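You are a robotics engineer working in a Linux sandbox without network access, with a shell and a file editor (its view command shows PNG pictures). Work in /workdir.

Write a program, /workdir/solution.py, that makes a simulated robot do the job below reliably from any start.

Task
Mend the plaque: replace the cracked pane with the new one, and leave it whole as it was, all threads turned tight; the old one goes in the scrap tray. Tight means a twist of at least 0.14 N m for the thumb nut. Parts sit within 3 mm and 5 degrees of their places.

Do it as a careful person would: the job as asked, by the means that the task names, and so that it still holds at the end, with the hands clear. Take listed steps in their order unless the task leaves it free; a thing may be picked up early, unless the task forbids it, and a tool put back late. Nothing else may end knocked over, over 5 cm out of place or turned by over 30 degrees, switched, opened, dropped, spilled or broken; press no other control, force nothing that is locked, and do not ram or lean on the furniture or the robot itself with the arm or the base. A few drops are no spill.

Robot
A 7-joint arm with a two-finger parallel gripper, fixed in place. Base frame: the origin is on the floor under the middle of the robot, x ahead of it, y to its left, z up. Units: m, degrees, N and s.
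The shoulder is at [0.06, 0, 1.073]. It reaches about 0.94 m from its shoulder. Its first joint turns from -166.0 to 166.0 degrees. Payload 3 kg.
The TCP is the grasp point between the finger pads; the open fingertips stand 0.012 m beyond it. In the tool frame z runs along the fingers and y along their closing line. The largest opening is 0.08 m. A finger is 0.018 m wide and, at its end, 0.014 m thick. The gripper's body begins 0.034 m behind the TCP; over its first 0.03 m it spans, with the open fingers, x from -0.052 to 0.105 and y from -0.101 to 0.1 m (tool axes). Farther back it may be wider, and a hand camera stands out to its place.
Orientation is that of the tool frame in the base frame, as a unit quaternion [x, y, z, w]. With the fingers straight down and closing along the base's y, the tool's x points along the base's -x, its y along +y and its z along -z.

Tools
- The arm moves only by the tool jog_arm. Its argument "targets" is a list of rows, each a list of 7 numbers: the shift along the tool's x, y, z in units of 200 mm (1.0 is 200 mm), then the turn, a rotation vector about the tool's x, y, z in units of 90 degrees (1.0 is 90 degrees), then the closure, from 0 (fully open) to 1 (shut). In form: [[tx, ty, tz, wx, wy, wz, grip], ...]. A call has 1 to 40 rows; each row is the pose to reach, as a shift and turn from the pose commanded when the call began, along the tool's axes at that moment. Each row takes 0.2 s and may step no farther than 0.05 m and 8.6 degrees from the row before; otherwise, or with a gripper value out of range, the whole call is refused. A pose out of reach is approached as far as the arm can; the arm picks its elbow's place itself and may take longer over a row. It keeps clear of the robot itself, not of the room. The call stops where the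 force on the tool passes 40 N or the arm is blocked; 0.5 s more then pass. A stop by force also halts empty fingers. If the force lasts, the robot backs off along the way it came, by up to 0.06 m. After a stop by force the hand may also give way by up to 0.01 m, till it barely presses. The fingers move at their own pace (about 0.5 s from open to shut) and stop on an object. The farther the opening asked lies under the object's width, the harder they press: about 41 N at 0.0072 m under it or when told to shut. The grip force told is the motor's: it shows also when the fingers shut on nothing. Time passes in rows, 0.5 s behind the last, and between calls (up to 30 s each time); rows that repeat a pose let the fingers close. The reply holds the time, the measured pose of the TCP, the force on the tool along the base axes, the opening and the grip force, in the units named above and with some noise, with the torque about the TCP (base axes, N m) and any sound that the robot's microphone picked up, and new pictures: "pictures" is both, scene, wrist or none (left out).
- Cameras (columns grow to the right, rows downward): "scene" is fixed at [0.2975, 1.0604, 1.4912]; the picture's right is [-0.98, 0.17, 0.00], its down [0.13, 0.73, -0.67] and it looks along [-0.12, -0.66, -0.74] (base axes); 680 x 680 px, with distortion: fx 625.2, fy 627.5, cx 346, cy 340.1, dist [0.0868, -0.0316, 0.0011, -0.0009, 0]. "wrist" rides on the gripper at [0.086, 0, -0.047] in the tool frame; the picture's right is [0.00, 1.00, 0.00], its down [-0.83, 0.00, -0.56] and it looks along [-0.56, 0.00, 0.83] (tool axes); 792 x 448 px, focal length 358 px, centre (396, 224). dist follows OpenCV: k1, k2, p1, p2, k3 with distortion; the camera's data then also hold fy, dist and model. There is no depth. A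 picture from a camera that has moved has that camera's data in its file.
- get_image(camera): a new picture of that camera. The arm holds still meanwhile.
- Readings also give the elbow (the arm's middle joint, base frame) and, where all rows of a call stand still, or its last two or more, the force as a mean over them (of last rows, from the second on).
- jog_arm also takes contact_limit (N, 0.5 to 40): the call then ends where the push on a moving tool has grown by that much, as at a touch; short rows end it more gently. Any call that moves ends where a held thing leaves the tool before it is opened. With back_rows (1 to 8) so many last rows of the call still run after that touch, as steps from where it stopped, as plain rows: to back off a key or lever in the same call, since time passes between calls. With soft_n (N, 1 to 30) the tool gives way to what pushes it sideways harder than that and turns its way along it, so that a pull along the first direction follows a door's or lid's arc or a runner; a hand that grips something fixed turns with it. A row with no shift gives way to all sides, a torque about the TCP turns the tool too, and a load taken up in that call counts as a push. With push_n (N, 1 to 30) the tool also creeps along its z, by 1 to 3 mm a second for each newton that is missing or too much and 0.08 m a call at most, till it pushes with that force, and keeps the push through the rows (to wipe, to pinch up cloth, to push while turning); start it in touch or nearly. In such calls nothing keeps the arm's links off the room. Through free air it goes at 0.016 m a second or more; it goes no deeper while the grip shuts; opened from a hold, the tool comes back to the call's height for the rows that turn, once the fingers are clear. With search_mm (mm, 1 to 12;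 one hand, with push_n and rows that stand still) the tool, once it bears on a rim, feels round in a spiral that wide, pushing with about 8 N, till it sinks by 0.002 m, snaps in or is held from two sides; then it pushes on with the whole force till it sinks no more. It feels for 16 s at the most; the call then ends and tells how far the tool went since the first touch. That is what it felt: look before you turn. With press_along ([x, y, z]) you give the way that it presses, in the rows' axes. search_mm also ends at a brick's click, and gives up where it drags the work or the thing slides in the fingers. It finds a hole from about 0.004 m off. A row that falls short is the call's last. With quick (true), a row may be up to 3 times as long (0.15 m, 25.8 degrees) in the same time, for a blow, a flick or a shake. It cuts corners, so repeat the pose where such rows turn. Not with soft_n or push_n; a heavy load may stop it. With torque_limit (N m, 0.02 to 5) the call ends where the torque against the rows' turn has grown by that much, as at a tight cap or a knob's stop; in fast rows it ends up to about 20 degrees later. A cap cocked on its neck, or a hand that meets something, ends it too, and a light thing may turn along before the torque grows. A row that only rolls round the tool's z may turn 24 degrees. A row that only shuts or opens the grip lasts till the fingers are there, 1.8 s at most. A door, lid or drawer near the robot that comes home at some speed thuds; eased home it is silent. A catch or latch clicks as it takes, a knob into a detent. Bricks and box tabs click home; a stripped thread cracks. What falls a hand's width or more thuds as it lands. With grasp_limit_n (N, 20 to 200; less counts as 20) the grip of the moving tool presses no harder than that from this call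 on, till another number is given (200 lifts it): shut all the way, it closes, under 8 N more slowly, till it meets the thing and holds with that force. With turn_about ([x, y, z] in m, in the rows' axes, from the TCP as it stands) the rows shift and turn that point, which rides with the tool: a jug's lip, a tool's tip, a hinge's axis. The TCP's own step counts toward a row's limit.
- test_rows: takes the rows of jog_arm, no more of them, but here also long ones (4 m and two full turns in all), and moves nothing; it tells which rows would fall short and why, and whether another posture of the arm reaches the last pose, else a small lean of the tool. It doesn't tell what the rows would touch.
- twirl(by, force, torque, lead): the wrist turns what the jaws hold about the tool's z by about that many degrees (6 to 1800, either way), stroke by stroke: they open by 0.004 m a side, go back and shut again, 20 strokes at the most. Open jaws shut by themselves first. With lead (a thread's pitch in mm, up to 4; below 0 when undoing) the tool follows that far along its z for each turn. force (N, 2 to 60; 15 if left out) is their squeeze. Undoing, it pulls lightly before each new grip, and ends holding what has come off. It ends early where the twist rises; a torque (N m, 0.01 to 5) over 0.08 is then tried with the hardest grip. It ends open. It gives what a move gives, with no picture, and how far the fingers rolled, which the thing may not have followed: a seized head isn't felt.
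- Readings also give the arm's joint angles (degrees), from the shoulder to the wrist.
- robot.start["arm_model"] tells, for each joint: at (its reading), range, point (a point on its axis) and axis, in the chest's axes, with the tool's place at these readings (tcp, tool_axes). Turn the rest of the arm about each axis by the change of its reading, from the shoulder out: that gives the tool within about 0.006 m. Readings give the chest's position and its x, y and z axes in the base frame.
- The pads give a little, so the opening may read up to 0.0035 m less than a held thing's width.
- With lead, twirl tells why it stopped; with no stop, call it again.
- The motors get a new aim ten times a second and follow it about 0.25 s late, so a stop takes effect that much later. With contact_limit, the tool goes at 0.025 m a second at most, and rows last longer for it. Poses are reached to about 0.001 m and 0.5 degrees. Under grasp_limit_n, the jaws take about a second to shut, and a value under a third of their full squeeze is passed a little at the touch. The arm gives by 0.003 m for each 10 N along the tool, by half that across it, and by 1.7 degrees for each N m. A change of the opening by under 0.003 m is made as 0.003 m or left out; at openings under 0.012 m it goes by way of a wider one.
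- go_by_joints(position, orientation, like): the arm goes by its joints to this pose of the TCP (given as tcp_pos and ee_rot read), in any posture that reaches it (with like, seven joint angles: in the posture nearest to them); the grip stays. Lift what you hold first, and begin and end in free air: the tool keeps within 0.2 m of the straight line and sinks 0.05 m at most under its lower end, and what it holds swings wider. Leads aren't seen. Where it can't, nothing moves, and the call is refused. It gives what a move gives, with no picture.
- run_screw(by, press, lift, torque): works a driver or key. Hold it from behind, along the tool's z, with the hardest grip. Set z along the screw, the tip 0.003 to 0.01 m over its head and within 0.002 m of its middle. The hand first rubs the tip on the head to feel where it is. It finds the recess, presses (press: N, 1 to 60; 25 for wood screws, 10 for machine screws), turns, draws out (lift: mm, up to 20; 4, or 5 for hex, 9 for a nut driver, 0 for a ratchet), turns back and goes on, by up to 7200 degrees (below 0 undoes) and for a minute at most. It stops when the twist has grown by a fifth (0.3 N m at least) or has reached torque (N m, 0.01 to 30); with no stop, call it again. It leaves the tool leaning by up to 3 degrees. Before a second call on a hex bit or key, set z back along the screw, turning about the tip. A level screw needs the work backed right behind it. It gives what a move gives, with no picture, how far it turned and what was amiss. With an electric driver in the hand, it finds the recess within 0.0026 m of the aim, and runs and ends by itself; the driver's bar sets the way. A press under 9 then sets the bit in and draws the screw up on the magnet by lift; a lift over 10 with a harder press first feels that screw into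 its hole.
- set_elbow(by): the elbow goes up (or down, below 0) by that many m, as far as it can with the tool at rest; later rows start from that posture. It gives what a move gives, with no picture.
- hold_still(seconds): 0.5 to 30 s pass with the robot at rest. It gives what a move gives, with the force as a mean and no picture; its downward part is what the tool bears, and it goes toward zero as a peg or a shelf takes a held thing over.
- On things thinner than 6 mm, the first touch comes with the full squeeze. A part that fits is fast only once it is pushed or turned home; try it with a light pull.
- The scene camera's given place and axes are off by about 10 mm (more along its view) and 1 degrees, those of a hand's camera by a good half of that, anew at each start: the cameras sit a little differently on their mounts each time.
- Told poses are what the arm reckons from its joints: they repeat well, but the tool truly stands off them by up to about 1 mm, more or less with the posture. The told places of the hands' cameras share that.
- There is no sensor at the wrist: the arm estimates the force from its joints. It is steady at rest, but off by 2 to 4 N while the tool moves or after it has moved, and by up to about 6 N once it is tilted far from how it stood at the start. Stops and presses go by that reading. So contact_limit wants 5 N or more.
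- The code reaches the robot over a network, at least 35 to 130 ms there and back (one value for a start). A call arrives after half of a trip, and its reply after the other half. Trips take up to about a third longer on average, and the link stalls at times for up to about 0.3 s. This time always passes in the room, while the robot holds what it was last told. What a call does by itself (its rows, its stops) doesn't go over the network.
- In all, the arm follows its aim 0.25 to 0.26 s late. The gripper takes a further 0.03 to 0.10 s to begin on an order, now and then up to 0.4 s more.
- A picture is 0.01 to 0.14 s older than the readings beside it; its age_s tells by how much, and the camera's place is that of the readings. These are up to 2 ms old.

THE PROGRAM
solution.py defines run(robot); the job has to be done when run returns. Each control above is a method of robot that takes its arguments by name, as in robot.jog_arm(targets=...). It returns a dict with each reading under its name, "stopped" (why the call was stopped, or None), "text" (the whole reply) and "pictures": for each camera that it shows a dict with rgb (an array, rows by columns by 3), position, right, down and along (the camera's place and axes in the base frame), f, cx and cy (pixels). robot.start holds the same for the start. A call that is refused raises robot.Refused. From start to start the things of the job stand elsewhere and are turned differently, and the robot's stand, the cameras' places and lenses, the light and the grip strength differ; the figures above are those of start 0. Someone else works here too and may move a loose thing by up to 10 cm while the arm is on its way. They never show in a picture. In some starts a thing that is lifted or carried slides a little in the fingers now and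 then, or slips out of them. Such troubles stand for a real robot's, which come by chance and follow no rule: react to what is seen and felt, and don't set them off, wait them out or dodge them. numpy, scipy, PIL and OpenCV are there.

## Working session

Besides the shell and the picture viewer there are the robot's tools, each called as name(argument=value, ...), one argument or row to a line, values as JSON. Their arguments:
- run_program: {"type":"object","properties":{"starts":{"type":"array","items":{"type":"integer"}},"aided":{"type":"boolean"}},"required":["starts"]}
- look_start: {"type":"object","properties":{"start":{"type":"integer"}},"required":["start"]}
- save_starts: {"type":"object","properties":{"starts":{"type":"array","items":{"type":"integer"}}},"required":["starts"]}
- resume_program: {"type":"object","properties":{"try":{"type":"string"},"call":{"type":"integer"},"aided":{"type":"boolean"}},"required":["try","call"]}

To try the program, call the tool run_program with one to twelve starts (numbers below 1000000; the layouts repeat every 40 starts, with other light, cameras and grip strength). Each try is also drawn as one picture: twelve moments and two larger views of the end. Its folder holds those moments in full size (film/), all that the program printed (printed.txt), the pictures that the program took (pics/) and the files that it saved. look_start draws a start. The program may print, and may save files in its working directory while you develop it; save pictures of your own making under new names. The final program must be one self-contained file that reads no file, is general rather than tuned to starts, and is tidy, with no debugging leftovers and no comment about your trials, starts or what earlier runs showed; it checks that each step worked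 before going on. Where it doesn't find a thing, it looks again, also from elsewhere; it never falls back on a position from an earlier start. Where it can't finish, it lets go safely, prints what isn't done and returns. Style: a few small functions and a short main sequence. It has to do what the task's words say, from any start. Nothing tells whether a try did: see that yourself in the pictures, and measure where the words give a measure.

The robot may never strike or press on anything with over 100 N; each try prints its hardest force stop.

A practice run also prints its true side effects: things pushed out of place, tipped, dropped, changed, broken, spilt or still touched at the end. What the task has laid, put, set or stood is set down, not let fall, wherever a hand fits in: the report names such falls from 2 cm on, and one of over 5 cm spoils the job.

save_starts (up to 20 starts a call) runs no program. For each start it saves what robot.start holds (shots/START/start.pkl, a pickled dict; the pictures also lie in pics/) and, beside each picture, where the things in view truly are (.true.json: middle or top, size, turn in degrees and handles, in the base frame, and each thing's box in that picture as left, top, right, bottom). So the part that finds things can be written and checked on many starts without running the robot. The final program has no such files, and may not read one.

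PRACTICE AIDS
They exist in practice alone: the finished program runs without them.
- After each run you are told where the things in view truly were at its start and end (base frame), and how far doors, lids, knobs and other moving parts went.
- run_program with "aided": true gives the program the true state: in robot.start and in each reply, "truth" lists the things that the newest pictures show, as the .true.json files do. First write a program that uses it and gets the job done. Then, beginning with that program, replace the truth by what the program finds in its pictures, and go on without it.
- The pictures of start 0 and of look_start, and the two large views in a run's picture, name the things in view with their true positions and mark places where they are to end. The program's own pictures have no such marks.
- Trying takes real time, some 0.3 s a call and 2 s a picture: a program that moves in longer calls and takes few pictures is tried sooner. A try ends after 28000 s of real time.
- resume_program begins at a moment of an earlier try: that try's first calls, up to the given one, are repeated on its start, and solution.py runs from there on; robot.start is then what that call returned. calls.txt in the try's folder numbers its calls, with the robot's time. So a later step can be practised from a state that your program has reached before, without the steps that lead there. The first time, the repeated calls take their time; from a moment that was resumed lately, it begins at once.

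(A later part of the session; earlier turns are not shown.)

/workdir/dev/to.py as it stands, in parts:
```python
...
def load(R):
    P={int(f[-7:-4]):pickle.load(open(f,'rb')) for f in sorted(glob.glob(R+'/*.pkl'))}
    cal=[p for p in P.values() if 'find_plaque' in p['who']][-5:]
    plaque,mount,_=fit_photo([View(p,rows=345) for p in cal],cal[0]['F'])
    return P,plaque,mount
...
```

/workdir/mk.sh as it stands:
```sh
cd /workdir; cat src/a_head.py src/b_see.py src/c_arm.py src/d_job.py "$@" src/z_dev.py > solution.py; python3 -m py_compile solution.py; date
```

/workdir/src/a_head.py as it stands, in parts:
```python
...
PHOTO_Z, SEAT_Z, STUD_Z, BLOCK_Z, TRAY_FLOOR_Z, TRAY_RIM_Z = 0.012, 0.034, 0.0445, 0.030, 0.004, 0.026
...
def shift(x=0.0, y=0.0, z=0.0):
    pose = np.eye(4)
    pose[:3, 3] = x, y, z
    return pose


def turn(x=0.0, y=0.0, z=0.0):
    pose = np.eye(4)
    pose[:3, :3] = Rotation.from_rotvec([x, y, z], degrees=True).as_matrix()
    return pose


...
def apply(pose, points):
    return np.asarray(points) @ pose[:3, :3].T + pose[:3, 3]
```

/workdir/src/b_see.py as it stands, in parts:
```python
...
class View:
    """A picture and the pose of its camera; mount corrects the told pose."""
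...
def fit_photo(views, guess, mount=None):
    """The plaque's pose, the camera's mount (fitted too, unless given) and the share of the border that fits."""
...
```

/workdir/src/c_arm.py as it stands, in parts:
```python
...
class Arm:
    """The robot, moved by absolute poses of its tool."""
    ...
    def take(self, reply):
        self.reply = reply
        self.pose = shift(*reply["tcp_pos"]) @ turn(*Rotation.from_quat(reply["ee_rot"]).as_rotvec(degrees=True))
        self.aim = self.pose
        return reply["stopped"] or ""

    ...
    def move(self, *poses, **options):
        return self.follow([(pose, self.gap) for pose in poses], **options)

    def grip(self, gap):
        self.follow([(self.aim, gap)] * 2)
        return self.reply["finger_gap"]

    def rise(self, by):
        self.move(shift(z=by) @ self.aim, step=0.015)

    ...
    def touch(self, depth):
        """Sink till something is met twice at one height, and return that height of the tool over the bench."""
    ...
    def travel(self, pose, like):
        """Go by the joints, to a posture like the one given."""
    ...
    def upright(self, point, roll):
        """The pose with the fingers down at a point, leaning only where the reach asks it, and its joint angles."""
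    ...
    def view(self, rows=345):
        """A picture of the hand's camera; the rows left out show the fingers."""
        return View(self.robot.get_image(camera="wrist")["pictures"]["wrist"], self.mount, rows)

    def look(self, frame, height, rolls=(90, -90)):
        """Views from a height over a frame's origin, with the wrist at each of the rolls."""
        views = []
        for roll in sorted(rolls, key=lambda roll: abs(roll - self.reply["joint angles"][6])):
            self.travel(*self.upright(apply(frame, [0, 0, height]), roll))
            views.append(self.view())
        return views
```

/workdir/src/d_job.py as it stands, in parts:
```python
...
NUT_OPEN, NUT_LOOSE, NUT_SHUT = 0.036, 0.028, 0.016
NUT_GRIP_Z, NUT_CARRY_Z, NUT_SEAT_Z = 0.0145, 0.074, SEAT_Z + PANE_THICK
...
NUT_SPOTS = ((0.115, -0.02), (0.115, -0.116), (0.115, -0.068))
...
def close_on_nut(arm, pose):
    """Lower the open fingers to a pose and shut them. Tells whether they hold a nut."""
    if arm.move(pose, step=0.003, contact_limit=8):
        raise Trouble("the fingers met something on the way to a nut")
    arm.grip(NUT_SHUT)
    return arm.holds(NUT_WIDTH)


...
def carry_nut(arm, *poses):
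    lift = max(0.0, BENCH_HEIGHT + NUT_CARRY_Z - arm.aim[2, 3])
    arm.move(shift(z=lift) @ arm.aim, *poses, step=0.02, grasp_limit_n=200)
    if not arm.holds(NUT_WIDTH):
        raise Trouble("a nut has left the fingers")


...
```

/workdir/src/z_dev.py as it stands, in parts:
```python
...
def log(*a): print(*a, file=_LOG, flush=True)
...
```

run_program(
  starts=[3,4,6,12,15,7,13,16,17,18,19,20],
  aided=true,
)

```text
start 3: the program ran to its end; ended at 529 s after 184 calls; force stops 0; side effects: none; picture: runs/026_start3/film.png
truly, at the start (base frame, m): new pane middle [0.297, 0.707, 0.752], turned -45.0 degrees; thumb nut middle [0.355, 0.55, 0.765], turned -45.0 degrees; thumb nut middle [0.423, 0.482, 0.765], turned -45.0 degrees; thumb nut middle [0.487, 0.615, 0.765], turned -45.0 degrees; cracked pane middle [0.438, 0.566, 0.756], turned -45.0 degrees; scrap top [0.628, 0.389, 0.724], turned -36.0 degrees; scrap tray middle [0.628, 0.389, 0.733], turned -36.0 degrees; brass hanger middle [0.776, 0.161, 0.735], turned -45.0 degrees; wall bumper middle [0.793, 0.212, 0.735], turned -45.0 degrees; wall bumper middle [0.827, 0.178, 0.735], turned -45.0 degrees; wall bumper middle [0.827, 0.246, 0.735], turned -45.0 degrees
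truly, at the end (base frame, m): new pane middle [0.297, 0.707, 0.752], turned -45.0 degrees; thumb nut middle [0.472, 0.436, 0.727], turned -103.0 degrees; thumb nut middle [0.439, 0.402, 0.727], turned -100.0 degrees; thumb nut middle [0.506, 0.471, 0.727], turned -100.0 degrees; cracked pane middle [0.672, 0.447, 0.743], turned -37.0 degrees; scrap top [0.624, 0.384, 0.724], turned -37.0 degrees; scrap tray middle [0.624, 0.384, 0.733], turned -37.0 degrees; wall bumper middle [0.793, 0.212, 0.735], turned -45.0 degrees; wall bumper middle [0.827, 0.246, 0.735], turned -45.0 degrees; arched plaque middle [0.438, 0.566, 0.742], turned -45.0 degrees; brass hanger middle [0.776, 0.161, 0.735], turned -45.0 degrees; wall bumper middle [0.827, 0.178, 0.735], turned -45.0 degrees; wall bumper middle [0.86, 0.212, 0.735], turned -45.0 degrees; large picture frame middle [0.746, 0.676, 0.727], turned 138.0 degrees; grey frame glass middle [0.746, 0.676, 0.727], turned 138.0 degrees; spotted backing board middle [0.746, 0.676, 0.724], turned 138.0 degrees
scrap_old_pane: the cracked pane is not in the tray
scrap_old_pane: the cracked pane is not in the tray
scrap_old_pane: the cracked pane is not in the tray
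scrap_old_pane: the cracked pane is not in the tray
scrap_old_pane: the cracked pane is not in the tray
Not done: scrap the cracked pane, fit the new pane, do up nut 3, do up nut 2, do up nut 1

start 4: the program ran to its end; ended at 1950 s after 755 calls; force stops 0; side effects: none; picture: runs/026_start4/film.png
truly, at the start (base frame, m): new pane middle [0.12, 0.742, 0.752], turned -45.0 degrees; thumb nut middle [0.178, 0.586, 0.765], turned -45.0 degrees; thumb nut middle [0.246, 0.518, 0.765], turned -45.0 degrees; thumb nut middle [0.31, 0.65, 0.765], turned -45.0 degrees; cracked pane middle [0.261, 0.601, 0.756], turned -45.0 degrees; scrap top [0.431, 0.432, 0.724], turned -45.0 degrees
truly, at the end (base frame, m): new pane middle [0.261, 0.601, 0.756], turned -46.0 degrees; thumb nut middle [0.178, 0.587, 0.765], turned 7.0 degrees; thumb nut middle [0.245, 0.518, 0.765], turned -34.0 degrees; thumb nut middle [0.311, 0.649, 0.765], turned -30.0 degrees; cracked pane middle [0.448, 0.447, 0.726], turned -45.0 degrees; scrap top [0.435, 0.436, 0.724], turned -45.0 degrees; arched plaque middle [0.262, 0.601, 0.742], turned -46.0 degrees; scrap tray middle [0.435, 0.436, 0.733], turned -45.0 degrees; large picture frame middle [0.569, 0.711, 0.727], turned 138.0 degrees; grey frame glass middle [0.569, 0.711, 0.727], turned 138.0 degrees; spotted backing board middle [0.569, 0.711, 0.724], turned 138.0 degrees; silver pickup picture middle [0.347, 0.947, 0.72], its own corners [[0.186, 0.94, 0.72], [0.312, 0.79, 0.72], [0.507, 0.954, 0.72], [0.382, 1.104, 0.72]], 100% lying open; purple brochure page middle [0.369, 0.953, 0.72], its own corners [[0.33, 0.781, 0.72], [0.544, 0.977, 0.72], [0.409, 1.124, 0.72], [0.195, 0.928, 0.721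]], 100% lying open; black pickup picture middle [0.381, 0.957, 0.721], its own corners [[0.35, 0.778, 0.72], [0.56, 0.988, 0.72], [0.411, 1.136, 0.72], [0.202, 0.926, 0.721]], 100% lying open
fit_nut: a nut does not come tight
fit_nut: a nut does not come tight
fit_nut: a nut does not come tight
The plaque is mended.

start 6: the program ran to its end; ended at 1876 s after 724 calls; force stops 0; side effects: none; picture: runs/026_start6/film.png
truly, at the start (base frame, m): new pane middle [0.226, 0.778, 0.752], turned -45.0 degrees; thumb nut middle [0.284, 0.621, 0.765], turned -45.0 degrees; thumb nut middle [0.352, 0.553, 0.765], turned -45.0 degrees; thumb nut middle [0.416, 0.685, 0.765], turned -45.0 degrees; cracked pane middle [0.368, 0.636, 0.756], turned -45.0 degrees; scrap top [0.538, 0.469, 0.724], turned -45.0 degrees; arched plaque middle [0.368, 0.636, 0.742], turned -45.0 degrees; scrap tray middle [0.538, 0.469, 0.733], turned -45.0 degrees
truly, at the end (base frame, m): new pane middle [0.368, 0.637, 0.756], turned -46.0 degrees; thumb nut middle [0.284, 0.622, 0.765], turned -61.0 degrees; thumb nut middle [0.368, 0.474, 0.727], turned -103.0 degrees; thumb nut middle [0.436, 0.541, 0.727], turned -101.0 degrees; cracked pane middle [0.554, 0.485, 0.726], turned -45.0 degrees; scrap top [0.542, 0.473, 0.724], turned -45.0 degrees; arched plaque middle [0.368, 0.636, 0.742], turned -46.0 degrees; scrap tray middle [0.542, 0.473, 0.733], turned -45.0 degrees; silver pickup picture middle [0.453, 0.982, 0.72], its own corners [[0.293, 0.975, 0.72], [0.418, 0.826, 0.72], [0.614, 0.989, 0.72], [0.488, 1.139, 0.72]], 100% lying open; large picture frame middle [0.675, 0.746, 0.727], turned 138.0 degrees; grey frame glass middle [0.675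, 0.746, 0.727], turned 138.0 degrees; spotted backing board middle [0.675, 0.746, 0.724], turned 138.0 degrees; purple brochure page middle [0.476, 0.988, 0.72], its own corners [[0.437, 0.816, 0.72], [0.65, 1.012, 0.72], [0.515, 1.16, 0.72], [0.301, 0.964, 0.721]], 100% lying open
fit_nut: a nut does not come tight
fit_nut: a nut does not come tight
fit_nut: a nut does not come tight
fit_nut: a nut does not come tight
fit_nut: a nut does not come tight
Not done: do up nut 3, do up nut 2, do up nut 1

start 12: the program ran to its end; ended at 1852 s after 712 calls; force stops 0; side effects: none; picture: runs/026_start12/film.png
truly, at the start (base frame, m): new pane middle [0.332, 0.672, 0.752], turned -45.0 degrees; thumb nut middle [0.39, 0.515, 0.765], turned -45.0 degrees; thumb nut middle [0.458, 0.447, 0.765], turned -45.0 degrees; thumb nut middle [0.522, 0.579, 0.765], turned -45.0 degrees; cracked pane middle [0.473, 0.53, 0.756], turned -45.0 degrees; scrap top [0.643, 0.361, 0.724], turned -45.0 degrees; arched plaque middle [0.474, 0.531, 0.742], turned -45.0 degrees
truly, at the end (base frame, m): new pane middle [0.474, 0.531, 0.756], turned -46.0 degrees; thumb nut middle [0.39, 0.516, 0.765], turned 149.0 degrees; thumb nut middle [0.473, 0.367, 0.727], turned -106.0 degrees; thumb nut middle [0.542, 0.434, 0.727], turned -102.0 degrees; cracked pane middle [0.661, 0.376, 0.726], turned -45.0 degrees; scrap top [0.648, 0.365, 0.724], turned -45.0 degrees; arched plaque middle [0.474, 0.53, 0.742], turned -46.0 degrees; scrap tray middle [0.648, 0.365, 0.733], turned -45.0 degrees; silver pickup picture middle [0.559, 0.876, 0.72], its own corners [[0.399, 0.869, 0.72], [0.524, 0.72, 0.72], [0.719, 0.884, 0.72], [0.594, 1.033, 0.72]],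 100% lying open; large picture frame middle [0.781, 0.64, 0.727], turned 138.0 degrees; grey frame glass middle [0.781, 0.64, 0.727], turned 138.0 degrees; spotted backing board middle [0.781, 0.64, 0.724], turned 138.0 degrees; purple brochure page middle [0.582, 0.882, 0.72], its own corners [[0.542, 0.71, 0.72], [0.756, 0.906, 0.72], [0.621, 1.054, 0.72], [0.407, 0.858, 0.721]], 100% lying open
fit_nut: a nut does not come tight
fit_nut: a nut does not come tight
fit_nut: a nut does not come tight
fit_nut: a nut does not come tight
fit_nut: a nut does not come tight
Not done: do up nut 3, do up nut 2, do up nut 1

start 15: the program ran to its end; ended at 520 s after 184 calls; force stops 0; side effects: none; picture: runs/026_start15/film.png
truly, at the start (base frame, m): new pane middle [0.226, 0.778, 0.752], turned -45.0 degrees; thumb nut middle [0.284, 0.621, 0.765], turned -45.0 degrees; thumb nut middle [0.352, 0.553, 0.765], turned -45.0 degrees; thumb nut middle [0.416, 0.685, 0.765], turned -45.0 degrees; cracked pane middle [0.367, 0.636, 0.756], turned -45.0 degrees; scrap top [0.537, 0.467, 0.724], turned -45.0 degrees; brass hanger middle [0.705, 0.232, 0.735], turned -45.0 degrees; wall bumper middle [0.722, 0.282, 0.735], turned -45.0 degrees; wall bumper middle [0.756, 0.248, 0.735], turned -45.0 degrees; scrap tray middle [0.537, 0.467, 0.733], turned -45.0 degrees; wall bumper middle [0.756, 0.316, 0.735], turned -45.0 degrees; wall bumper middle [0.79, 0.282, 0.735], turned -45.0 degrees
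truly, at the end (base frame, m): new pane middle [0.226, 0.778, 0.752], turned -45.0 degrees; thumb nut middle [0.401, 0.507, 0.727], turned -111.0 degrees; thumb nut middle [0.367, 0.473, 0.727], turned -102.0 degrees; thumb nut middle [0.436, 0.54, 0.727], turned -103.0 degrees; cracked pane middle [0.587, 0.517, 0.742], turned -44.0 degrees; scrap top [0.535, 0.465, 0.724], turned -45.0 degrees; scrap tray middle [0.535, 0.465, 0.733], turned -45.0 degrees; arched plaque middle [0.368, 0.637, 0.742], turned -45.0 degrees; wall bumper middle [0.722, 0.282, 0.735], turned -45.0 degrees; wall bumper middle [0.756, 0.316, 0.735], turned -45.0 degrees; brass hanger middle [0.705, 0.232, 0.735], turned -45.0 degrees; wall bumper middle [0.756, 0.248, 0.735], turned -45.0 degrees; large picture frame middle [0.675, 0.746, 0.727], turned 138.0 degrees; grey frame glass middle [0.675, 0.746, 0.727], turned 138.0 degrees; spotted backing board middle [0.675, 0.746, 0.724], turned 138.0 degrees
scrap_old_pane: the cracked pane is not in the tray
scrap_old_pane: the cracked pane is not in the tray
scrap_old_pane: the cracked pane is not in the tray
scrap_old_pane: the cracked pane is not in the tray
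scrap_old_pane: the cracked pane is not in the tray
Not done: scrap the cracked pane, fit the new pane, do up nut 3, do up nut 2, do up nut 1

start 7: the program ran to its end; ended at 2478 s after 985 calls; force stops 0; side effects: none; picture: runs/026_start7/film.png
truly, at the start (base frame, m): new pane middle [0.367, 0.707, 0.752], turned -45.0 degrees; thumb nut middle [0.425, 0.55, 0.765], turned -45.0 degrees; thumb nut middle [0.493, 0.482, 0.765], turned -45.0 degrees; thumb nut middle [0.558, 0.615, 0.765], turned -45.0 degrees; cracked pane middle [0.509, 0.566, 0.756], turned -45.0 degrees; scrap top [0.679, 0.396, 0.724], turned -45.0 degrees; arched plaque middle [0.509, 0.566, 0.742], turned -45.0 degrees
truly, at the end (base frame, m): new pane middle [0.51, 0.567, 0.756], turned -46.0 degrees; thumb nut middle [0.426, 0.552, 0.765], turned 42.0 degrees; thumb nut middle [0.493, 0.483, 0.765], turned -20.0 degrees; thumb nut middle [0.559, 0.614, 0.765], turned -74.0 degrees; cracked pane middle [0.695, 0.412, 0.726], turned -45.0 degrees; scrap top [0.683, 0.4, 0.724], turned -45.0 degrees; arched plaque middle [0.51, 0.566, 0.742], turned -46.0 degrees; scrap tray middle [0.683, 0.4, 0.733], turned -45.0 degrees; large picture frame middle [0.816, 0.676, 0.727], turned 138.0 degrees; grey frame glass middle [0.816, 0.676, 0.727], turned 138.0 degrees; spotted backing board middle [0.816, 0.676, 0.724], turned 138.0 degrees; silver pickup picture middle [0.594, 0.912, 0.72], its own corners [[0.434, 0.904, 0.72], [0.559, 0.755, 0.72], [0.755, 0.919, 0.72], [0.629, 1.068, 0.72]], 100% lying open; purple brochure page middle [0.617, 0.917, 0.72], its own corners [[0.578, 0.746, 0.72], [0.791, 0.942, 0.72], [0.656, 1.089, 0.72], [0.442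, 0.893, 0.721]], 100% lying open; black pickup picture middle [0.628, 0.922, 0.721], its own corners [[0.598, 0.742, 0.72], [0.807, 0.952, 0.72], [0.659, 1.101, 0.72], [0.449, 0.891, 0.721]], 100% lying open
fit_nut: a nut does not come tight
fit_nut: a nut does not come tight
fit_nut: a nut does not come tight
fit_nut: a nut does not come tight
fit_nut: a nut does not come tight
fit_nut: a nut does not come tight
Not done: do up nut 1

start 13: the program ran to its end; ended at 1837 s after 712 calls; force stops 0; side effects: none; picture: runs/026_start13/film.png
truly, at the start (base frame, m): new pane middle [0.262, 0.672, 0.752], turned -45.0 degrees; thumb nut middle [0.32, 0.515, 0.765], turned -45.0 degrees; thumb nut middle [0.387, 0.447, 0.765], turned -45.0 degrees; thumb nut middle [0.452, 0.579, 0.765], turned -45.0 degrees; cracked pane middle [0.403, 0.53, 0.756], turned -45.0 degrees; scrap top [0.573, 0.361, 0.724], turned -45.0 degrees; arched plaque middle [0.403, 0.53, 0.742], turned -45.0 degrees
truly, at the end (base frame, m): new pane middle [0.403, 0.529, 0.756], turned -45.0 degrees; thumb nut middle [0.32, 0.514, 0.765], turned -118.0 degrees; thumb nut middle [0.404, 0.366, 0.727], turned -98.0 degrees; thumb nut middle [0.471, 0.435, 0.727], turned -98.0 degrees; cracked pane middle [0.589, 0.377, 0.726], turned -45.0 degrees; scrap top [0.577, 0.365, 0.724], turned -45.0 degrees; arched plaque middle [0.403, 0.53, 0.742], turned -45.0 degrees; scrap tray middle [0.577, 0.365, 0.733], turned -45.0 degrees; silver pickup picture middle [0.489, 0.876, 0.72], its own corners [[0.328, 0.869, 0.72], [0.454, 0.719, 0.72], [0.649, 0.883, 0.72], [0.524, 1.033, 0.72]], 100% lying open; large picture frame middle [0.711, 0.64, 0.727],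 turned 138.0 degrees; grey frame glass middle [0.711, 0.64, 0.727], turned 138.0 degrees; spotted backing board middle [0.711, 0.64, 0.724], turned 138.0 degrees; purple brochure page middle [0.511, 0.882, 0.72], its own corners [[0.472, 0.71, 0.72], [0.686, 0.906, 0.72], [0.551, 1.053, 0.72], [0.337, 0.858, 0.721]], 100% lying open
fit_nut: a nut does not come tight
fit_nut: a nut does not come tight
fit_nut: a nut does not come tight
fit_nut: a nut does not come tight
fit_nut: a nut does not come tight
Not done: do up nut 3, do up nut 2, do up nut 1

start 16: the program ran to its end; ended at 1876 s after 724 calls; force stops 0; side effects: none; picture: runs/026_start16/film.png
truly, at the start (base frame, m): new pane middle [0.332, 0.742, 0.752], turned -45.0 degrees; thumb nut middle [0.39, 0.585, 0.765], turned -45.0 degrees; thumb nut middle [0.458, 0.518, 0.765], turned -45.0 degrees; thumb nut middle [0.523, 0.65, 0.765], turned -45.0 degrees; cracked pane middle [0.474, 0.601, 0.756], turned -45.0 degrees; scrap top [0.643, 0.431, 0.724], turned -45.0 degrees; scrap tray middle [0.643, 0.431, 0.733], turned -45.0 degrees; arched plaque middle [0.474, 0.601, 0.742], turned -45.0 degrees
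truly, at the end (base frame, m): new pane middle [0.474, 0.6, 0.756], turned -46.0 degrees; thumb nut middle [0.391, 0.586, 0.765], turned 121.0 degrees; thumb nut middle [0.541, 0.506, 0.727], turned -102.0 degrees; cracked pane middle [0.66, 0.447, 0.726], turned -45.0 degrees; scrap top [0.647, 0.436, 0.724], turned -45.0 degrees; arched plaque middle [0.474, 0.601, 0.742], turned -46.0 degrees; scrap tray middle [0.647, 0.436, 0.733], turned -45.0 degrees; silver pickup picture middle [0.559, 0.947, 0.72], its own corners [[0.399, 0.94, 0.72], [0.524, 0.79, 0.72], [0.72, 0.954, 0.72], [0.594, 1.103, 0.72]], 100% lying open; large picture frame middle [0.781, 0.711, 0.727], turned 138.0 degrees; grey frame glass middle [0.781, 0.711, 0.727], turned 138.0 degrees; spotted backing board middle [0.781, 0.711, 0.724], turned 138.0 degrees; purple brochure page middle [0.582, 0.952, 0.72], its own corners [[0.543, 0.781, 0.72], [0.756, 0.977, 0.72], [0.621, 1.124, 0.72], [0.407, 0.928, 0.721]], 100% lying open
fit_nut: a nut does not come tight
fit_nut: a nut does not come tight
fit_nut: a nut does not come tight
fit_nut: a nut does not come tight
fit_nut: a nut does not come tight
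Not done: do up nut 3, do up nut 2, do up nut 1

start 17: the program ran to its end; ended at 3279 s after 1248 calls; force stops 0; side effects: none; picture: runs/026_start17/film.png
truly, at the start (base frame, m): new pane middle [0.368, 0.707, 0.752], turned -45.0 degrees; thumb nut middle [0.426, 0.55, 0.765], turned -45.0 degrees; thumb nut middle [0.494, 0.482, 0.765], turned -45.0 degrees; thumb nut middle [0.558, 0.614, 0.765], turned -45.0 degrees; cracked pane middle [0.509, 0.566, 0.756], turned -45.0 degrees; scrap top [0.679, 0.396, 0.724], turned -45.0 degrees
truly, at the end (base frame, m): new pane middle [0.51, 0.567, 0.756], turned -46.0 degrees; thumb nut middle [0.426, 0.551, 0.765], turned -12.0 degrees; thumb nut middle [0.493, 0.483, 0.765], turned -1.0 degrees; thumb nut middle [0.559, 0.614, 0.765], turned -35.0 degrees; cracked pane middle [0.696, 0.412, 0.726], turned -45.0 degrees; scrap top [0.683, 0.401, 0.724], turned -45.0 degrees; arched plaque middle [0.51, 0.566, 0.742], turned -46.0 degrees; scrap tray middle [0.683, 0.401, 0.733], turned -45.0 degrees; large picture frame middle [0.817, 0.675, 0.727], turned 138.0 degrees; grey frame glass middle [0.817, 0.675, 0.727], turned 138.0 degrees; spotted backing board middle [0.817, 0.675, 0.724], turned 138.0 degrees; silver pickup picture middle [0.595, 0.911, 0.72], its own corners [[0.434, 0.904, 0.72], [0.56, 0.755, 0.72], [0.755, 0.919, 0.72], [0.63, 1.068, 0.72]], 100% lying open; purple brochure page middle [0.617, 0.917, 0.72], its own corners [[0.578, 0.745, 0.72], [0.792, 0.941, 0.72], [0.657, 1.089, 0.72], [0.443, 0.893, 0.721]], 100% lying open; black pickup picture middle [0.629, 0.921, 0.721], its own corners [[0.598, 0.742, 0.72], [0.808, 0.952, 0.72], [0.659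, 1.101, 0.72], [0.449, 0.891, 0.721]], 100% lying open
fit_nut: a nut does not come tight
fit_nut: a nut does not come tight
fit_nut: a nut does not come tight
fit_nut: a nut does not come tight
fit_nut: a nut does not come tight
fit_nut: a nut does not come tight
fit_nut: a nut does not come tight
The plaque is mended.

start 18: the program ran to its end; ended at 3293 s after 1266 calls; force stops 0; side effects: none; picture: runs/026_start18/film.png
truly, at the start (base frame, m): new pane middle [0.191, 0.742, 0.752], turned -45.0 degrees; thumb nut middle [0.249, 0.586, 0.765], turned -45.0 degrees; thumb nut middle [0.317, 0.518, 0.765], turned -45.0 degrees; thumb nut middle [0.381, 0.65, 0.765], turned -45.0 degrees; cracked pane middle [0.332, 0.601, 0.756], turned -45.0 degrees; scrap top [0.502, 0.432, 0.724], turned -45.0 degrees; arched plaque middle [0.332, 0.601, 0.742], turned -45.0 degrees; scrap tray middle [0.502, 0.432, 0.733], turned -45.0 degrees
truly, at the end (base frame, m): new pane middle [0.332, 0.601, 0.756], turned -46.0 degrees; thumb nut middle [0.249, 0.586, 0.765], turned -62.0 degrees; thumb nut middle [0.316, 0.518, 0.765], turned -158.0 degrees; thumb nut middle [0.399, 0.506, 0.727], turned -104.0 degrees; cracked pane middle [0.521, 0.445, 0.726], turned -45.0 degrees; scrap top [0.506, 0.436, 0.724], turned -45.0 degrees; arched plaque middle [0.332, 0.601, 0.742], turned -46.0 degrees; scrap tray middle [0.506, 0.436, 0.733], turned -45.0 degrees; large picture frame middle [0.64, 0.711, 0.727], turned 138.0 degrees; grey frame glass middle [0.64, 0.711, 0.727], turned 138.0 degrees; spotted backing board middle [0.64, 0.711, 0.724], turned 138.0 degrees
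fit_nut: a nut does not come tight
fit_nut: a nut does not come tight
fit_nut: a nut does not come tight
fit_nut: a nut does not come tight
fit_nut: a nut does not come tight
fit_nut: a nut does not come tight
fit_nut: a nut does not come tight
fit_nut: a nut does not come tight
fit_nut: a nut does not come tight
Not done: do up nut 2, do up nut 1

start 19: the program ran to its end; ended at 1261 s after 470 calls; force stops 1, the hardest at 40 N; side effects: none; picture: runs/026_start19/film.png
truly, at the start (base frame, m): new pane middle [0.261, 0.742, 0.752], turned -45.0 degrees; thumb nut middle [0.319, 0.586, 0.765], turned -45.0 degrees; thumb nut middle [0.387, 0.518, 0.765], turned -45.0 degrees; thumb nut middle [0.452, 0.65, 0.765], turned -45.0 degrees; cracked pane middle [0.403, 0.601, 0.756], turned -45.0 degrees; scrap top [0.573, 0.432, 0.724], turned -45.0 degrees; scrap tray middle [0.573, 0.432, 0.733], turned -45.0 degrees; arched plaque middle [0.403, 0.601, 0.742], turned -45.0 degrees; wall bumper middle [0.757, 0.247, 0.735], turned -45.0 degrees; brass hanger middle [0.74, 0.196, 0.735], turned -45.0 degrees
truly, at the end (base frame, m): new pane middle [0.403, 0.602, 0.756], turned -46.0 degrees; thumb nut middle [0.32, 0.587, 0.765], turned 24.0 degrees; thumb nut middle [0.387, 0.518, 0.765], turned -25.0 degrees; thumb nut middle [0.453, 0.65, 0.765], turned -33.0 degrees; cracked pane middle [0.591, 0.447, 0.726], turned -45.0 degrees; scrap top [0.578, 0.436, 0.724], turned -45.0 degrees; arched plaque middle [0.404, 0.601, 0.742], turned -46.0 degrees; scrap tray middle [0.578, 0.436, 0.733], turned -45.0 degrees; large picture frame middle [0.71, 0.711, 0.727], turned 138.0 degrees; grey frame glass middle [0.71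, 0.711, 0.727], turned 138.0 degrees; spotted backing board middle [0.71, 0.711, 0.724], turned 138.0 degrees; silver pickup picture middle [0.488, 0.947, 0.72], its own corners [[0.328, 0.94, 0.72], [0.453, 0.79, 0.72], [0.649, 0.954, 0.72], [0.523, 1.104, 0.72]], 100% lying open; purple brochure page middle [0.511, 0.953, 0.72], its own corners [[0.472, 0.781, 0.72], [0.685, 0.977, 0.72], [0.55, 1.124, 0.72], [0.336, 0.928, 0.721]], 100% lying open; black pickup picture middle [0.522, 0.957, 0.721], its own corners [[0.491, 0.778, 0.72], [0.701, 0.988, 0.72], [0.553, 1.136, 0.72], [0.343, 0.926, 0.721]], 100% lying open
fit_new_pane: stopped in row 3: the force on the tool passed its limit at 40 N (the readings are from after the stop); the commanded pose is now the measured one
fit_nut: a nut does not come tight
The plaque is mended.

start 20: the program ran to its end; ended at 1314 s after 523 calls; force stops 0; side effects: none; picture: runs/026_start20/film.png
truly, at the start (base frame, m): new pane middle [0.191, 0.672, 0.752], turned -45.0 degrees; thumb nut middle [0.249, 0.515, 0.765], turned -45.0 degrees; thumb nut middle [0.317, 0.447, 0.765], turned -45.0 degrees; thumb nut middle [0.381, 0.579, 0.765], turned -45.0 degrees; cracked pane middle [0.332, 0.53, 0.756], turned -45.0 degrees; scrap top [0.502, 0.361, 0.724], turned -45.0 degrees; arched plaque middle [0.332, 0.53, 0.742], turned -45.0 degrees; scrap tray middle [0.502, 0.361, 0.733], turned -45.0 degrees
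truly, at the end (base frame, m): new pane middle [0.332, 0.531, 0.756], turned -46.0 degrees; thumb nut middle [0.249, 0.516, 0.765], turned 176.0 degrees; thumb nut middle [0.332, 0.365, 0.727], turned -101.0 degrees; thumb nut middle [0.4, 0.435, 0.727], turned -102.0 degrees; cracked pane middle [0.519, 0.377, 0.726], turned -45.0 degrees; scrap top [0.506, 0.365, 0.724], turned -45.0 degrees; arched plaque middle [0.333, 0.53, 0.742], turned -46.0 degrees; scrap tray middle [0.506, 0.365, 0.733], turned -45.0 degrees; silver pickup picture middle [0.418, 0.876, 0.72], its own corners [[0.257, 0.869, 0.72], [0.383, 0.72, 0.72], [0.578, 0.884, 0.72], [0.452, 1.033, 0.72]], 100% lying open; large picture frame middle [0.64, 0.64, 0.727], turned 138.0 degrees; grey frame glass middle [0.64, 0.64, 0.727], turned 138.0 degrees; spotted backing board middle [0.64, 0.64, 0.724], turned 138.0 degrees; purple brochure page middle [0.44, 0.882, 0.72], its own corners [[0.401, 0.71, 0.72], [0.615, 0.906, 0.72], [0.479, 1.054, 0.72], [0.266, 0.858, 0.721]], 100% lying open
fit_nut: a nut does not come tight
fit_nut: stopped in row 6: the held thing left the tool; the commanded pose is now the measured one
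fit_nut: stopped in row 5: the held thing left the tool; the commanded pose is now the measured one
fit_nut: a nut does not come tight
fit_nut: a nut does not come tight
Not done: do up nut 3, do up nut 2, do up nut 1
```

```bash
cd /workdir && for s in 4 6 12 13 19; do grep "## twist" runs/026_start$s/log.txt | head -24 | awk '{a[NR]=$3} END{for(i=1;i<NR;i+=2) printf "%.2f ", a[i+1]-a[i]; print ""}'; done; grep -m1 -B3 -A14 "tighten_nut" runs/026_start6/log.txt | cut -c1-140; for s in 3 15; do echo; grep -m1 -B3 -A18 "lay_in_tray" runs/026_start$s/log.txt | cut -c1-170; done
```

```text
0.11 0.07 0.04 0.07 0.11 0.04 0.03 0.06 -0.09 0.01 -0.00 0.16 
0.09 0.23 -0.04 -0.02 0.02 0.04 -0.13 0.01 -0.05 -0.03 -0.20 -0.05 
0.04 0.14 0.03 0.07 -0.02 -0.05 0.01 0.15 0.04 0.03 0.06 0.00 
-0.03 0.18 -0.01 -0.12 -0.03 -0.05 -0.06 -0.04 0.03 0.07 0.08 -0.04 
-0.04 0.07 0.21 0.11 0.28 -0.05 0.08 0.15 0.08 0.17 0.04 0.01 
      >> N(-48.3,-70.1,45 y-2 t0 h15)
184 spin_nut<fit_nut jog_ t590 [-47.  -69.6  52.4] F [-1.  0. -1.] Tz -0.07 g 28.4 0 q 53 46 18 99 -21 38 -122 
      >> NEW(0.5,-0.1,36 y0 t0 h4) PL(0.5,-0.1,22 y-1 t0 h44)
185 tighten_nut<fit_nut jog_ t591 [-47.  -69.6  53.7] F [-2.  0. -1.] Tz 0.04 g 28.4 0 q 53 46 18 99 -21 38 -122 
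186 grip<tighten_nut<fit_nut jog_ t592 [-47.2 -69.8  53.4] F [-0. -2. -0.] Tz 0.04 g 21.2 45 q 53 46 18 99 -21 38 -122 
      >> PL(0.5,-0.1,22 y0 t0 h44)
187 tighten_nut<fit_nut jog_ t594 [-47.  -69.4  53.8] F [-2.  2. -2.] Tz 0.3 g 21.2 45 q 65 44 5 100 -6 36 -62 
      >> PL(0.5,-0.1,22 y-1 t0 h44)
188 twist<tighten_nut<fit_nut hold t596 [-47.  -69.4  53.8] F [-2.  2. -2.] Tz 0.24 g 21.2 45 q 65 44 5 100 -6 36 -62 
## twist -0.24
189 grip<tighten_nut<fit_nut jog_ t597 [-47.2 -69.8  53.6] F [-2. -1. -2.] Tz 0.15 g 28.0 0 q 66 44 5 100 -6 36 -62 
190 twist<tighten_nut<fit_nut hold t599 [-47.1 -69.7  53.6] F [-2. -1. -2.] Tz 0.15 g 28.0 0 q 66 44 5 100 -6 36 -62 
## twist -0.15
191 tighten_nut<fit_nut jog_ t600 [-47.4 -69.9  53.7] F [-1. -0. -2.] Tz 0.04 g 28.0 0 q 54 46 18 99 -21 38 -122 
192 grip<tighten_nut<fit_nut jog_ t601 [-47.6 -70.4  53.3] F [ 1. -1. -1.] Tz 0.12 g 21.2 45 q 54 46 18 99 -21 38 -122 
      >> PL(0.5,-0.1,22 y0 t0 h44)
193 tighten_nut<fit_nut jog_ t603 [-47.4 -69.8  53.4] F [-0. -0. -3.] Tz 0.24 g 21.2 45 q 65 44 5 100 -6 36 -62 
194 twist<tighten_nut<fit_nut hold t604 [-47.3 -69.9  53.4] F [-0. -2.  0.] Tz 0.16 g 21.2 45 q 65 44 5 100 -6 36 -62 

      >> OLD(-0.5,1.3,80 y0 t13 h45)
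82 carry_pane<lift_off_studs<scrap_old_pane jog_ t337 [ -0.1  22.6 220.2] F [-0.  0. -1.] Tz 0.01 g 3.6 44 q 48 29 12 102 -43 38 -43 
      >> OLD(-0.5,55.1,139 y0 t68 h164)
83 carry_pane<lay_in_tray<scrap_old_pane jog_ t339 [254.3  42.6 218. ] F [ 1. -1. -1.] Tz 0.06 g 3.6 44 q 22 31 14 105 -36 23 -78 
      >> OLD(248.4,74.9,137 y8 t68 h164)
84 view<lay_in_tray<scrap_old_pane PIC
      >> OLD(249.8,74.9,137 y8 t68 h164)
## locate z26 (259.4,25.4 y8.1) 0.57
85 carry_pane<lay_in_tray<scrap_old_pane jog_ t341 [254.7  58.4 217.7] F [ 0. -1. -2.] Tz 0.13 g 3.6 44 q 22 33 14 100 -36 26 -78 
      >> OLD(249.1,89.7,136 y8 t68 h165)
86 view<lay_in_tray<scrap_old_pane PIC
## locate z26 (257.8,27.2 y8.6) 0.56
87 lay_in_tray<scrap_old_pane jog_ t343 [258.4  36.4 169.4] F [ 0. -0. -1.] Tz 0.02 g 3.6 44 q 28 35 4 108 -46 6 -64 
      >> OLD(251.2,79.1,93 y8 t60 h153)
88 lay_in_tray<scrap_old_pane jog_ t345 [257.8  36.2 156.9] F [ 0. -0. -1.] Tz 0.08 g 3.6 44 q 29 36 2 107 -48 5 -63 
      >> OLD(250.5,79.8,81 y8 t60 h153) TR(259.7,2.8,13 y8 t0 h26)
89 grip<lay_in_tray<scrap_old_pane jog_ t346 [258.   36.1 156.9] F [ 0. -1. -0.] Tz 0.09 g 50.3 0 q 29 36 2 107 -48 5 -63 
      >> OLD(249.1,81.3,23 y8 t11 h38)
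90 lay_in_tray<scrap_old_pane jog_ t351 [265.4 -14.2  36.1] F [ 1. -0. -1.] Tz 0.11 g 60.4 0 q 39 47 -12 108 -54 -3 -52 
91 lay_in_tray<scrap_old_pane jog_ t352 [266.6 -24.2  36.9] F [ 1.  1. -2.] Tz -0.01 g 60.4 0 q 41 46 -15 110 -55 -5 -51 
92 rise<lay_in_tray<scrap_old_pane jog_ t355 [266.4 -25.  156.2] F [-1. -1. -0.] Tz 0.01 g 60.4 0 q 27 28 2 118 -46 8 -66 
93 travel<look<search<find_tray<scrap_old_pane go_b t356 [240.5   0.4 170.2] F [0. 1. 0.] Tz 0.02 g 60.4 0 q 34 34 2 97 -2 49 -89 

      >> OLD(-0.2,2.1,79 y0 t14 h46)
82 carry_pane<lift_off_studs<scrap_old_pane jog_ t335 [ -0.1  22.8 219.7] F [ 1. -2. -0.] Tz -0.19 g 3.6 36 q 49 36 22 93 -49 48 -34 
      >> OLD(-0.9,55.1,138 y0 t68 h164)
83 carry_pane<lay_in_tray<scrap_old_pane jog_ t337 [240.3  33.5 217. ] F [ 1. -1.  1.] Tz -0.2 g 3.6 36 q 29 29 18 106 -47 32 -52 
      >> OLD(239.5,66.4,136 y0 t68 h163)
84 view<lay_in_tray<scrap_old_pane PIC
## locate z26 (241.2,17.5 y-0.1) 0.59
85 carry_pane<lay_in_tray<scrap_old_pane jog_ t338 [241.3  51.  217.4] F [ 1. -2. -2.] Tz -0.19 g 3.6 36 q 29 32 18 101 -46 34 -53 
      >> OLD(240.9,83.4,136 y0 t68 h164)
86 view<lay_in_tray<scrap_old_pane PIC
      >> OLD(240.9,83.4,135 y0 t68 h164)
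## locate z26 (240.8,20.5 y0.4) 0.57
87 lay_in_tray<scrap_old_pane jog_ t340 [241.8  28.6 169.6] F [ 1. -2. -1.] Tz -0.07 g 3.6 36 q 35 32 8 108 -64 19 -32 
      >> OLD(240.9,72.1,93 y0 t60 h154)
88 lay_in_tray<scrap_old_pane jog_ t342 [241.6  28.9 156.7] F [ 1. -2.  2.] Tz -0.01 g 3.6 36 q 36 34 7 108 -66 18 -30 
      >> OLD(240.2,74.2,81 y0 t59 h152) TR(239.5,-2.9,13 y0 t0 h26)
89 grip<lay_in_tray<scrap_old_pane jog_ t343 [241.6  28.2 157.1] F [ 1. -2.  1.] Tz -0.04 g 50.2 0 q 36 34 7 108 -66 18 -30 
      >> OLD(239.5,70.6,22 y1 t11 h37)
90 lay_in_tray<scrap_old_pane jog_ t348 [241.9 -22.7  37. ] F [ 2. -2.  2.] Tz -0.06 g 60.3 0 q 40 43 0 108 -77 14 -17 
91 lay_in_tray<scrap_old_pane jog_ t350 [241.2 -32.7  36.7] F [ 2. -1.  1.] Tz -0.15 g 60.3 0 q 41 42 0 110 -79 13 -15 
92 rise<lay_in_tray<scrap_old_pane jog_ t352 [242.3 -33.4 157.1] F [ 1. -1.  0.] Tz -0.28 g 60.3 0 q 34 26 9 119 -61 20 -35 
93 travel<look<search<find_tray<scrap_old_pane go_b t354 [240.5  -0.3 170. ] F [ 2. -0.  1.] Tz 0.04 g 60.3 0 q 42 33 2 100 -1 48 -89 
```

```bash
cd /workdir && grep -B5 -A7 "^!!.*left the tool" runs/026_start20/log.txt | cut -c1-170; echo; grep -B9 -A3 "^!!.*limit" runs/026_start19/log.txt | cut -c1-170; echo; grep -h "## match" runs/026*/log.txt | awk '{print $NF}' | sort | uniq -c | awk '{printf "%s:%s ",$2,$1}'; echo; grep "carry_.* g [0-9.]* [0-9] q" runs/026*/log.txt | cut -c1-150
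```

```text
## match (114.3,-68.4 y-0.7) 0.75
277 close_on_nut<pick_nut<fit_nut jog_ t780 [115.2 -68.   15.1] F [1. 1. 1.] Tz 0.16 g 36.4 0 q 45 33 6 133 -13 15 -36 
278 grip<close_on_nut<pick_nut<fit_nut jog_ t782 [115.2 -68.1  14.3] F [1. 0. 1.] Tz 0.17 g 21.3 23 q 45 33 6 133 -13 14 -36 
279 carry_nut<fit_nut jog_ t783 [ 82.2 -68.8  73.4] F [ 1.  0. -2.] Tz 0.13 g 15.4 0 q 40 25 14 134 -16 22 -52 stopped in row 6: the held thing left the tool; the command
      >> N(101.8,-99.5,7 y133 t180 h15)
!! fit_nut: stopped in row 6: the held thing left the tool; the commanded pose is now the measured one
280 let_go hold t784 [ 81.9 -68.9  73.6] F [ 0.  1. -2.] Tz 0.11 g 15.4 0 q 40 25 14 134 -16 22 -52 
281 grip<let_go jog_ t785 [ 81.9 -68.9  73.6] F [ 0.  1. -2.] Tz 0.11 g 36.4 0 q 40 25 14 134 -16 22 -52 
282 let_go jog_ t787 [ 82.  -68.4  98.7] F [ 1.  1. -2.] Tz 0.17 g 36.4 0 q 39 21 16 135 -14 25 -53 
283 rise<let_go jog_ t788 [ 81.6 -69.2 159.7] F [-0.  1. -3.] Tz 0.18 g 36.4 0 q 36 12 20 136 -8 33 -58 
284 travel<look<view_plaque<nut_over_seat<fit_nu go_b t790 [ -0.3   0.1 169.8] F [ 2.  0. -2.] Tz 0.35 g 36.4 0 q 63 22 0 117 0 41 -90 
285 view<look<view_plaque<nut_over_seat<fit_nut PIC
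286 travel<look<view_plaque<nut_over_seat<fit_nu go_b t795 [  0.6   0.8 170.3] F [ 0.  1. -2.] Tz 0.11 g 36.4 0 q 64 22 -1 117 1 41 90 
--
300 close_on_nut<pick_nut<fit_nut jog_ t817 [101.1 -98.5  14.5] F [1. 2. 0.] Tz 0.11 g 36.4 0 q 63 31 -6 138 15 12 -41 
301 grip<close_on_nut<pick_nut<fit_nut jog_ t818 [101.  -98.5  14.5] F [1. 2. 0.] Tz 0.1 g 21.6 23 q 63 31 -6 138 15 12 -41 
      >> N(101.8,-99.5,8 y133 t180 h15) N(115.3,-19.6,7 y-57 t0 h15)
302 carry_nut<fit_nut jog_ t820 [ 86.5 -95.8  73.6] F [ 1.  1. -1.] Tz 0.17 g 15.7 0 q 66 22 -8 140 10 19 -48 stopped in row 5: the held thing left the tool; the commande
      >> N(135.8,-76.8,7 y120 t0 h15) N(116.7,-117.1,7 y-56 t0 h15)
!! fit_nut: stopped in row 5: the held thing left the tool; the commanded pose is now the measured one
303 let_go hold t821 [ 86.5 -95.8  73.6] F [ 1.  1. -1.] Tz 0.15 g 15.7 0 q 66 22 -8 140 10 19 -48 
304 grip<let_go jog_ t822 [ 86.5 -95.8  73.6] F [ 1.  1. -1.] Tz 0.15 g 35.6 0 q 66 22 -8 140 10 19 -48 
305 let_go jog_ t824 [ 85.9 -95.6  98.7] F [ 0.  2. -3.] Tz 0.12 g 35.6 0 q 67 18 -10 140 8 22 -46 
306 rise<let_go jog_ t825 [ 86.6 -96.1 160.2] F [ 1.  1. -3.] Tz 0.13 g 35.6 0 q 68 8 -11 141 3 31 -43 
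307 travel<look<view_plaque<nut_over_seat<fit_nu go_b t827 [ -0.6   0.8 169.8] F [ 1. -1. -1.] Tz 0.28 g 35.6 0 q 62 22 0 117 0 41 -90 
308 view<look<view_plaque<nut_over_seat<fit_nut PIC
309 travel<look<view_plaque<nut_over_seat<fit_nu go_b t832 [ -0.6   0.9 170.2] F [ 1.  2. -1.] Tz 0.21 g 35.6 0 q 64 22 -1 117 1 41 89 

151 slide_pane<settle_pane<settle_on_plaque<fit_ jog_ t473 [ -1.4 -24.5  66.6] F [-0.  1.  0.] Tz 0.03 g 24.1 0 q 55 44 6 98 -7 39 5 
152 touch<slide_pane<settle_pane<settle_on_plaqu jog_ t476 [ -1.4 -24.1  57.4] F [-1.  1.  0.] Tz 0.0 g 24.1 0 q 55 45 6 97 -8 38 5 stopped in row 14: the force on the to
      >> NEW(-1.4,1.3,36 y0 t0 h4)
153 touch<slide_pane<settle_pane<settle_on_plaqu jog_ t479 [ -2.1 -24.5  49.4] F [-0.  2.  0.] Tz 0.02 g 24.1 0 q 55 46 6 97 -8 37 5 stopped in row 12: the force on the t
      >> NEW(-1.4,1.3,36 y1 t0 h4)
154 touch<slide_pane<settle_pane<settle_on_plaqu jog_ t481 [ -2.1 -24.5  49.4] F [-0.  1.  0.] Tz 0.05 g 24.1 0 q 55 46 6 97 -8 37 5 stopped in row 4: the force on the to
155 rise<slide_pane<settle_pane<settle_on_plaque jog_ t482 [ -2.1 -24.4  49.3] F [ 1. -2.  8.] Tz 0.07 g 24.1 0 q 55 46 6 97 -8 37 5 
156 slide_pane<settle_pane<settle_on_plaque<fit_ jog_ t483 [ -1.1 -22.8  49.4] F [-0.  2.  0.] Tz -0.06 g 24.1 0 q 55 46 7 97 -8 38 4 stops so far: 1, the hardest at 40 N
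      >> NEW(-1.4,1.3,36 y0 t0 h4)
!! fit_new_pane: stopped in row 3: the force on the tool passed its limit at 40 N (the readings are from after the stop); the commanded pose is now the measured one
157 let_go hold t484 [ -1.  -22.6  49.4] F [-0.  2.  0.] Tz -0.06 g 24.1 0 q 55 46 7 97 -8 38 4 stops so far: 1, the hardest at 40 N
158 grip<let_go jog_ t485 [ -1.  -22.6  49.4] F [-0.  2.  0.] Tz -0.02 g 36.1 0 q 55 46 7 97 -8 38 4 stops so far: 1, the hardest at 40 N
      >> NEW(-0.0,1.3,36 y0 t0 h4)

0.49:1 0.53:1 0.55:1 0.59:1 0.6:2 0.65:2 0.67:1 0.68:3 0.69:1 0.7:3 0.71:9 0.72:4 0.73:4 0.74:6 0.75:7 0.76:4 0.77:2 0.78:3 0.79:1 0.8:2 0.82:1 0.84:1 0.85:2 0.86:1 0.87:1 0.88:3 0.89:4 0.9:7 0.91:5 0.92:7 0.93:2 0.94:1 0.95:1 0.96:2 0.97:2 0.98:1 
runs/026_start20/log.txt:279 carry_nut<fit_nut jog_ t783 [ 82.2 -68.8  73.4] F [ 1.  0. -2.] Tz 0.13 g 15.4 0 q 40 25 14 134 -16 22 -52 stopped in row
runs/026_start20/log.txt:302 carry_nut<fit_nut jog_ t820 [ 86.5 -95.8  73.6] F [ 1.  1. -1.] Tz 0.17 g 15.7 0 q 66 22 -8 140 10 19 -48 stopped in row 
```

```bash
cd /workdir && sed -n '/^28[89] /,/^298 /p' runs/026_start20/log.txt | grep -E "locate|PIC" | cut -c1-80; cat > dev/e3.py <<'E'
def run(robot):
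    arm=Arm(robot); arm.mount=np.array(MOUNT)
    F=robot.F; bench=SimpleNamespace(plaque=F,tray=F@shift(.24),nuts={0:F@shift(*NUT_SPOTS[0]),1:F@shift(*NUT_SPOTS[1])})
    def truth():
        return [t for t in arm.reply['truth'] if t['name']=='thumb nut']
    def leaning(point,lean):
        x,y,_=point-arm.shoulder
        return shift(*point)@turn(z=np.degrees(np.arctan2(y,x)))@turn(y=180-lean)@turn(z=180)
    nut=F@shift(.1018,-.0995)
    pose,like=arm.upright(apply(nut,[0,0,NUT_GRIP_Z]),-45)
    arm.travel(shift(z=.09)@pose,like); arm.move(shift(z=.025)@pose,step=.02); log(close_on_nut(arm,pose))
    block=F@shift(-.2,-.005); top=apply(block,[0,-.015,BLOCK_Z])
    for k in range(2):
        carry_nut(arm,arm.upright(top+[0,0,.06],-170)[0],leaning(top+[0,0,.026],70))
        arm.touch(.016); robot.get_image(camera='scene')
        arm.grip(.028); arm.move(arm.aim@shift(z=-.005),shift(z=.04)@arm.aim,step=.005); arm.rise(.06)
        arm.look(shift(z=-BLOCK_Z)@shift(*top),.17)
        arm.take(robot.hold_still(seconds=.5))
        t=min(truth(),key=lambda t:np.linalg.norm(t['centre']-top)); log(t)
        if k: break
        pose,like=arm.upright(np.r_[t['centre'][:2],top[2]+NUT_GRIP_Z],-180)
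        arm.travel(shift(z=.09)@pose,like); arm.grip(NUT_OPEN); arm.move(shift(z=.025)@pose,step=.02); arm.view(); log(close_on_nut(arm,pose))
E
cd dev; python3 - <<'E'
from to import *
R='/workdir/runs/026_start20'
P=[pickle.load(open(f,'rb')) for f in sorted(glob.glob(R+'/0[01]*.pkl'))]
cal=[p for p in P if 'find_plaque' in p['who']][-5:]
plaque,mount,_=fit_photo([View(p,rows=345) for p in cal],cal[0]['F'])
open('mount20.py','w').write('MOUNT='+repr(mount.tolist())+'\n')
E
cd ..; ./mk.sh dev/mount20.py dev/e3.py
```

```text
289 view<look<search<pick_nut<fit_nut PIC
291 view<look<search<pick_nut<fit_nut PIC
## locate z15 (100.9,-98.1 y0.6) 0.54
## locate z19 (101.3,-97.9 y0.6) 0.50
## locate z23 (105.5,-97.2 y0.6) 0.54
## locate z27 (46.4,-68.9 y0.6) 0.30
## locate z53 (131.9,-25.6 y0.6) 0.40
293 view<look<search<pick_nut<fit_nut PIC
295 view<look<search<pick_nut<fit_nut PIC
## locate z15 (101.3,-98.1 y0.6) 0.56
## locate z19 (101.5,-98.7 y0.6) 0.49
## locate z23 (104.7,-98.5 y0.6) 0.52
## locate z27 (106.3,-98.4 y0.6) 0.40
## locate z53 (129.8,-31.6 y0.6) 0.47
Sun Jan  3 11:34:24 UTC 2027
```

resume_program(
  try="026_start20",
  call=286,
  aided=true,
)

```text
start 20: the program ran to its end; ended at 811 s after 5 calls; force stops 0; side effects: rg nut is still touched; picture: runs/027_start20/film.png
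truly, at the start (base frame, m): new pane middle [0.191, 0.672, 0.752], turned -45.0 degrees; thumb nut middle [0.249, 0.515, 0.765], turned -45.0 degrees; thumb nut middle [0.317, 0.447, 0.765], turned -45.0 degrees; thumb nut middle [0.381, 0.579, 0.765], turned -45.0 degrees; cracked pane middle [0.332, 0.53, 0.756], turned -45.0 degrees; scrap top [0.502, 0.361, 0.724], turned -45.0 degrees; arched plaque middle [0.332, 0.53, 0.742], turned -45.0 degrees; scrap tray middle [0.502, 0.361, 0.733], turned -45.0 degrees
truly, at the end (base frame, m): new pane middle [0.332, 0.532, 0.756], turned -44.0 degrees; thumb nut middle [0.178, 0.664, 0.779], turned -124.0 degrees; thumb nut middle [0.332, 0.366, 0.727], turned -101.0 degrees; thumb nut middle [0.4, 0.435, 0.727], turned -102.0 degrees; cracked pane middle [0.519, 0.377, 0.726], turned -45.0 degrees; scrap top [0.506, 0.365, 0.724], turned -45.0 degrees; arched plaque middle [0.332, 0.531, 0.742], turned -44.0 degrees; silver pickup picture middle [0.418, 0.876, 0.72], its own corners [[0.257, 0.869, 0.72], [0.383, 0.72, 0.72], [0.578, 0.884, 0.72], [0.452, 1.033, 0.72]], 100% lying open; purple brochure page middle [0.44, 0.882, 0.72], its own corners [[0.401, 0.71, 0.72], [0.615, 0.906, 0.72], [0.479, 1.054, 0.72], [0.266, 0.858, 0.721]], 100% lying open; black pickup picture middle [0.451, 0.886, 0.721], its own corners [[0.421, 0.707, 0.72], [0.631, 0.917, 0.72], [0.482, 1.065, 0.72], [0.272, 0.855, 0.721]], 100% lying open; scrap tray middle [0.506, 0.365, 0.733], turned -45.0 degrees
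^^^^^^^^^^^^
  File "solution.py", line 249, in follow
    raise Trouble(stop or "a pose is out of reach")
<run_path>.Trouble: a pose is out of reach
```

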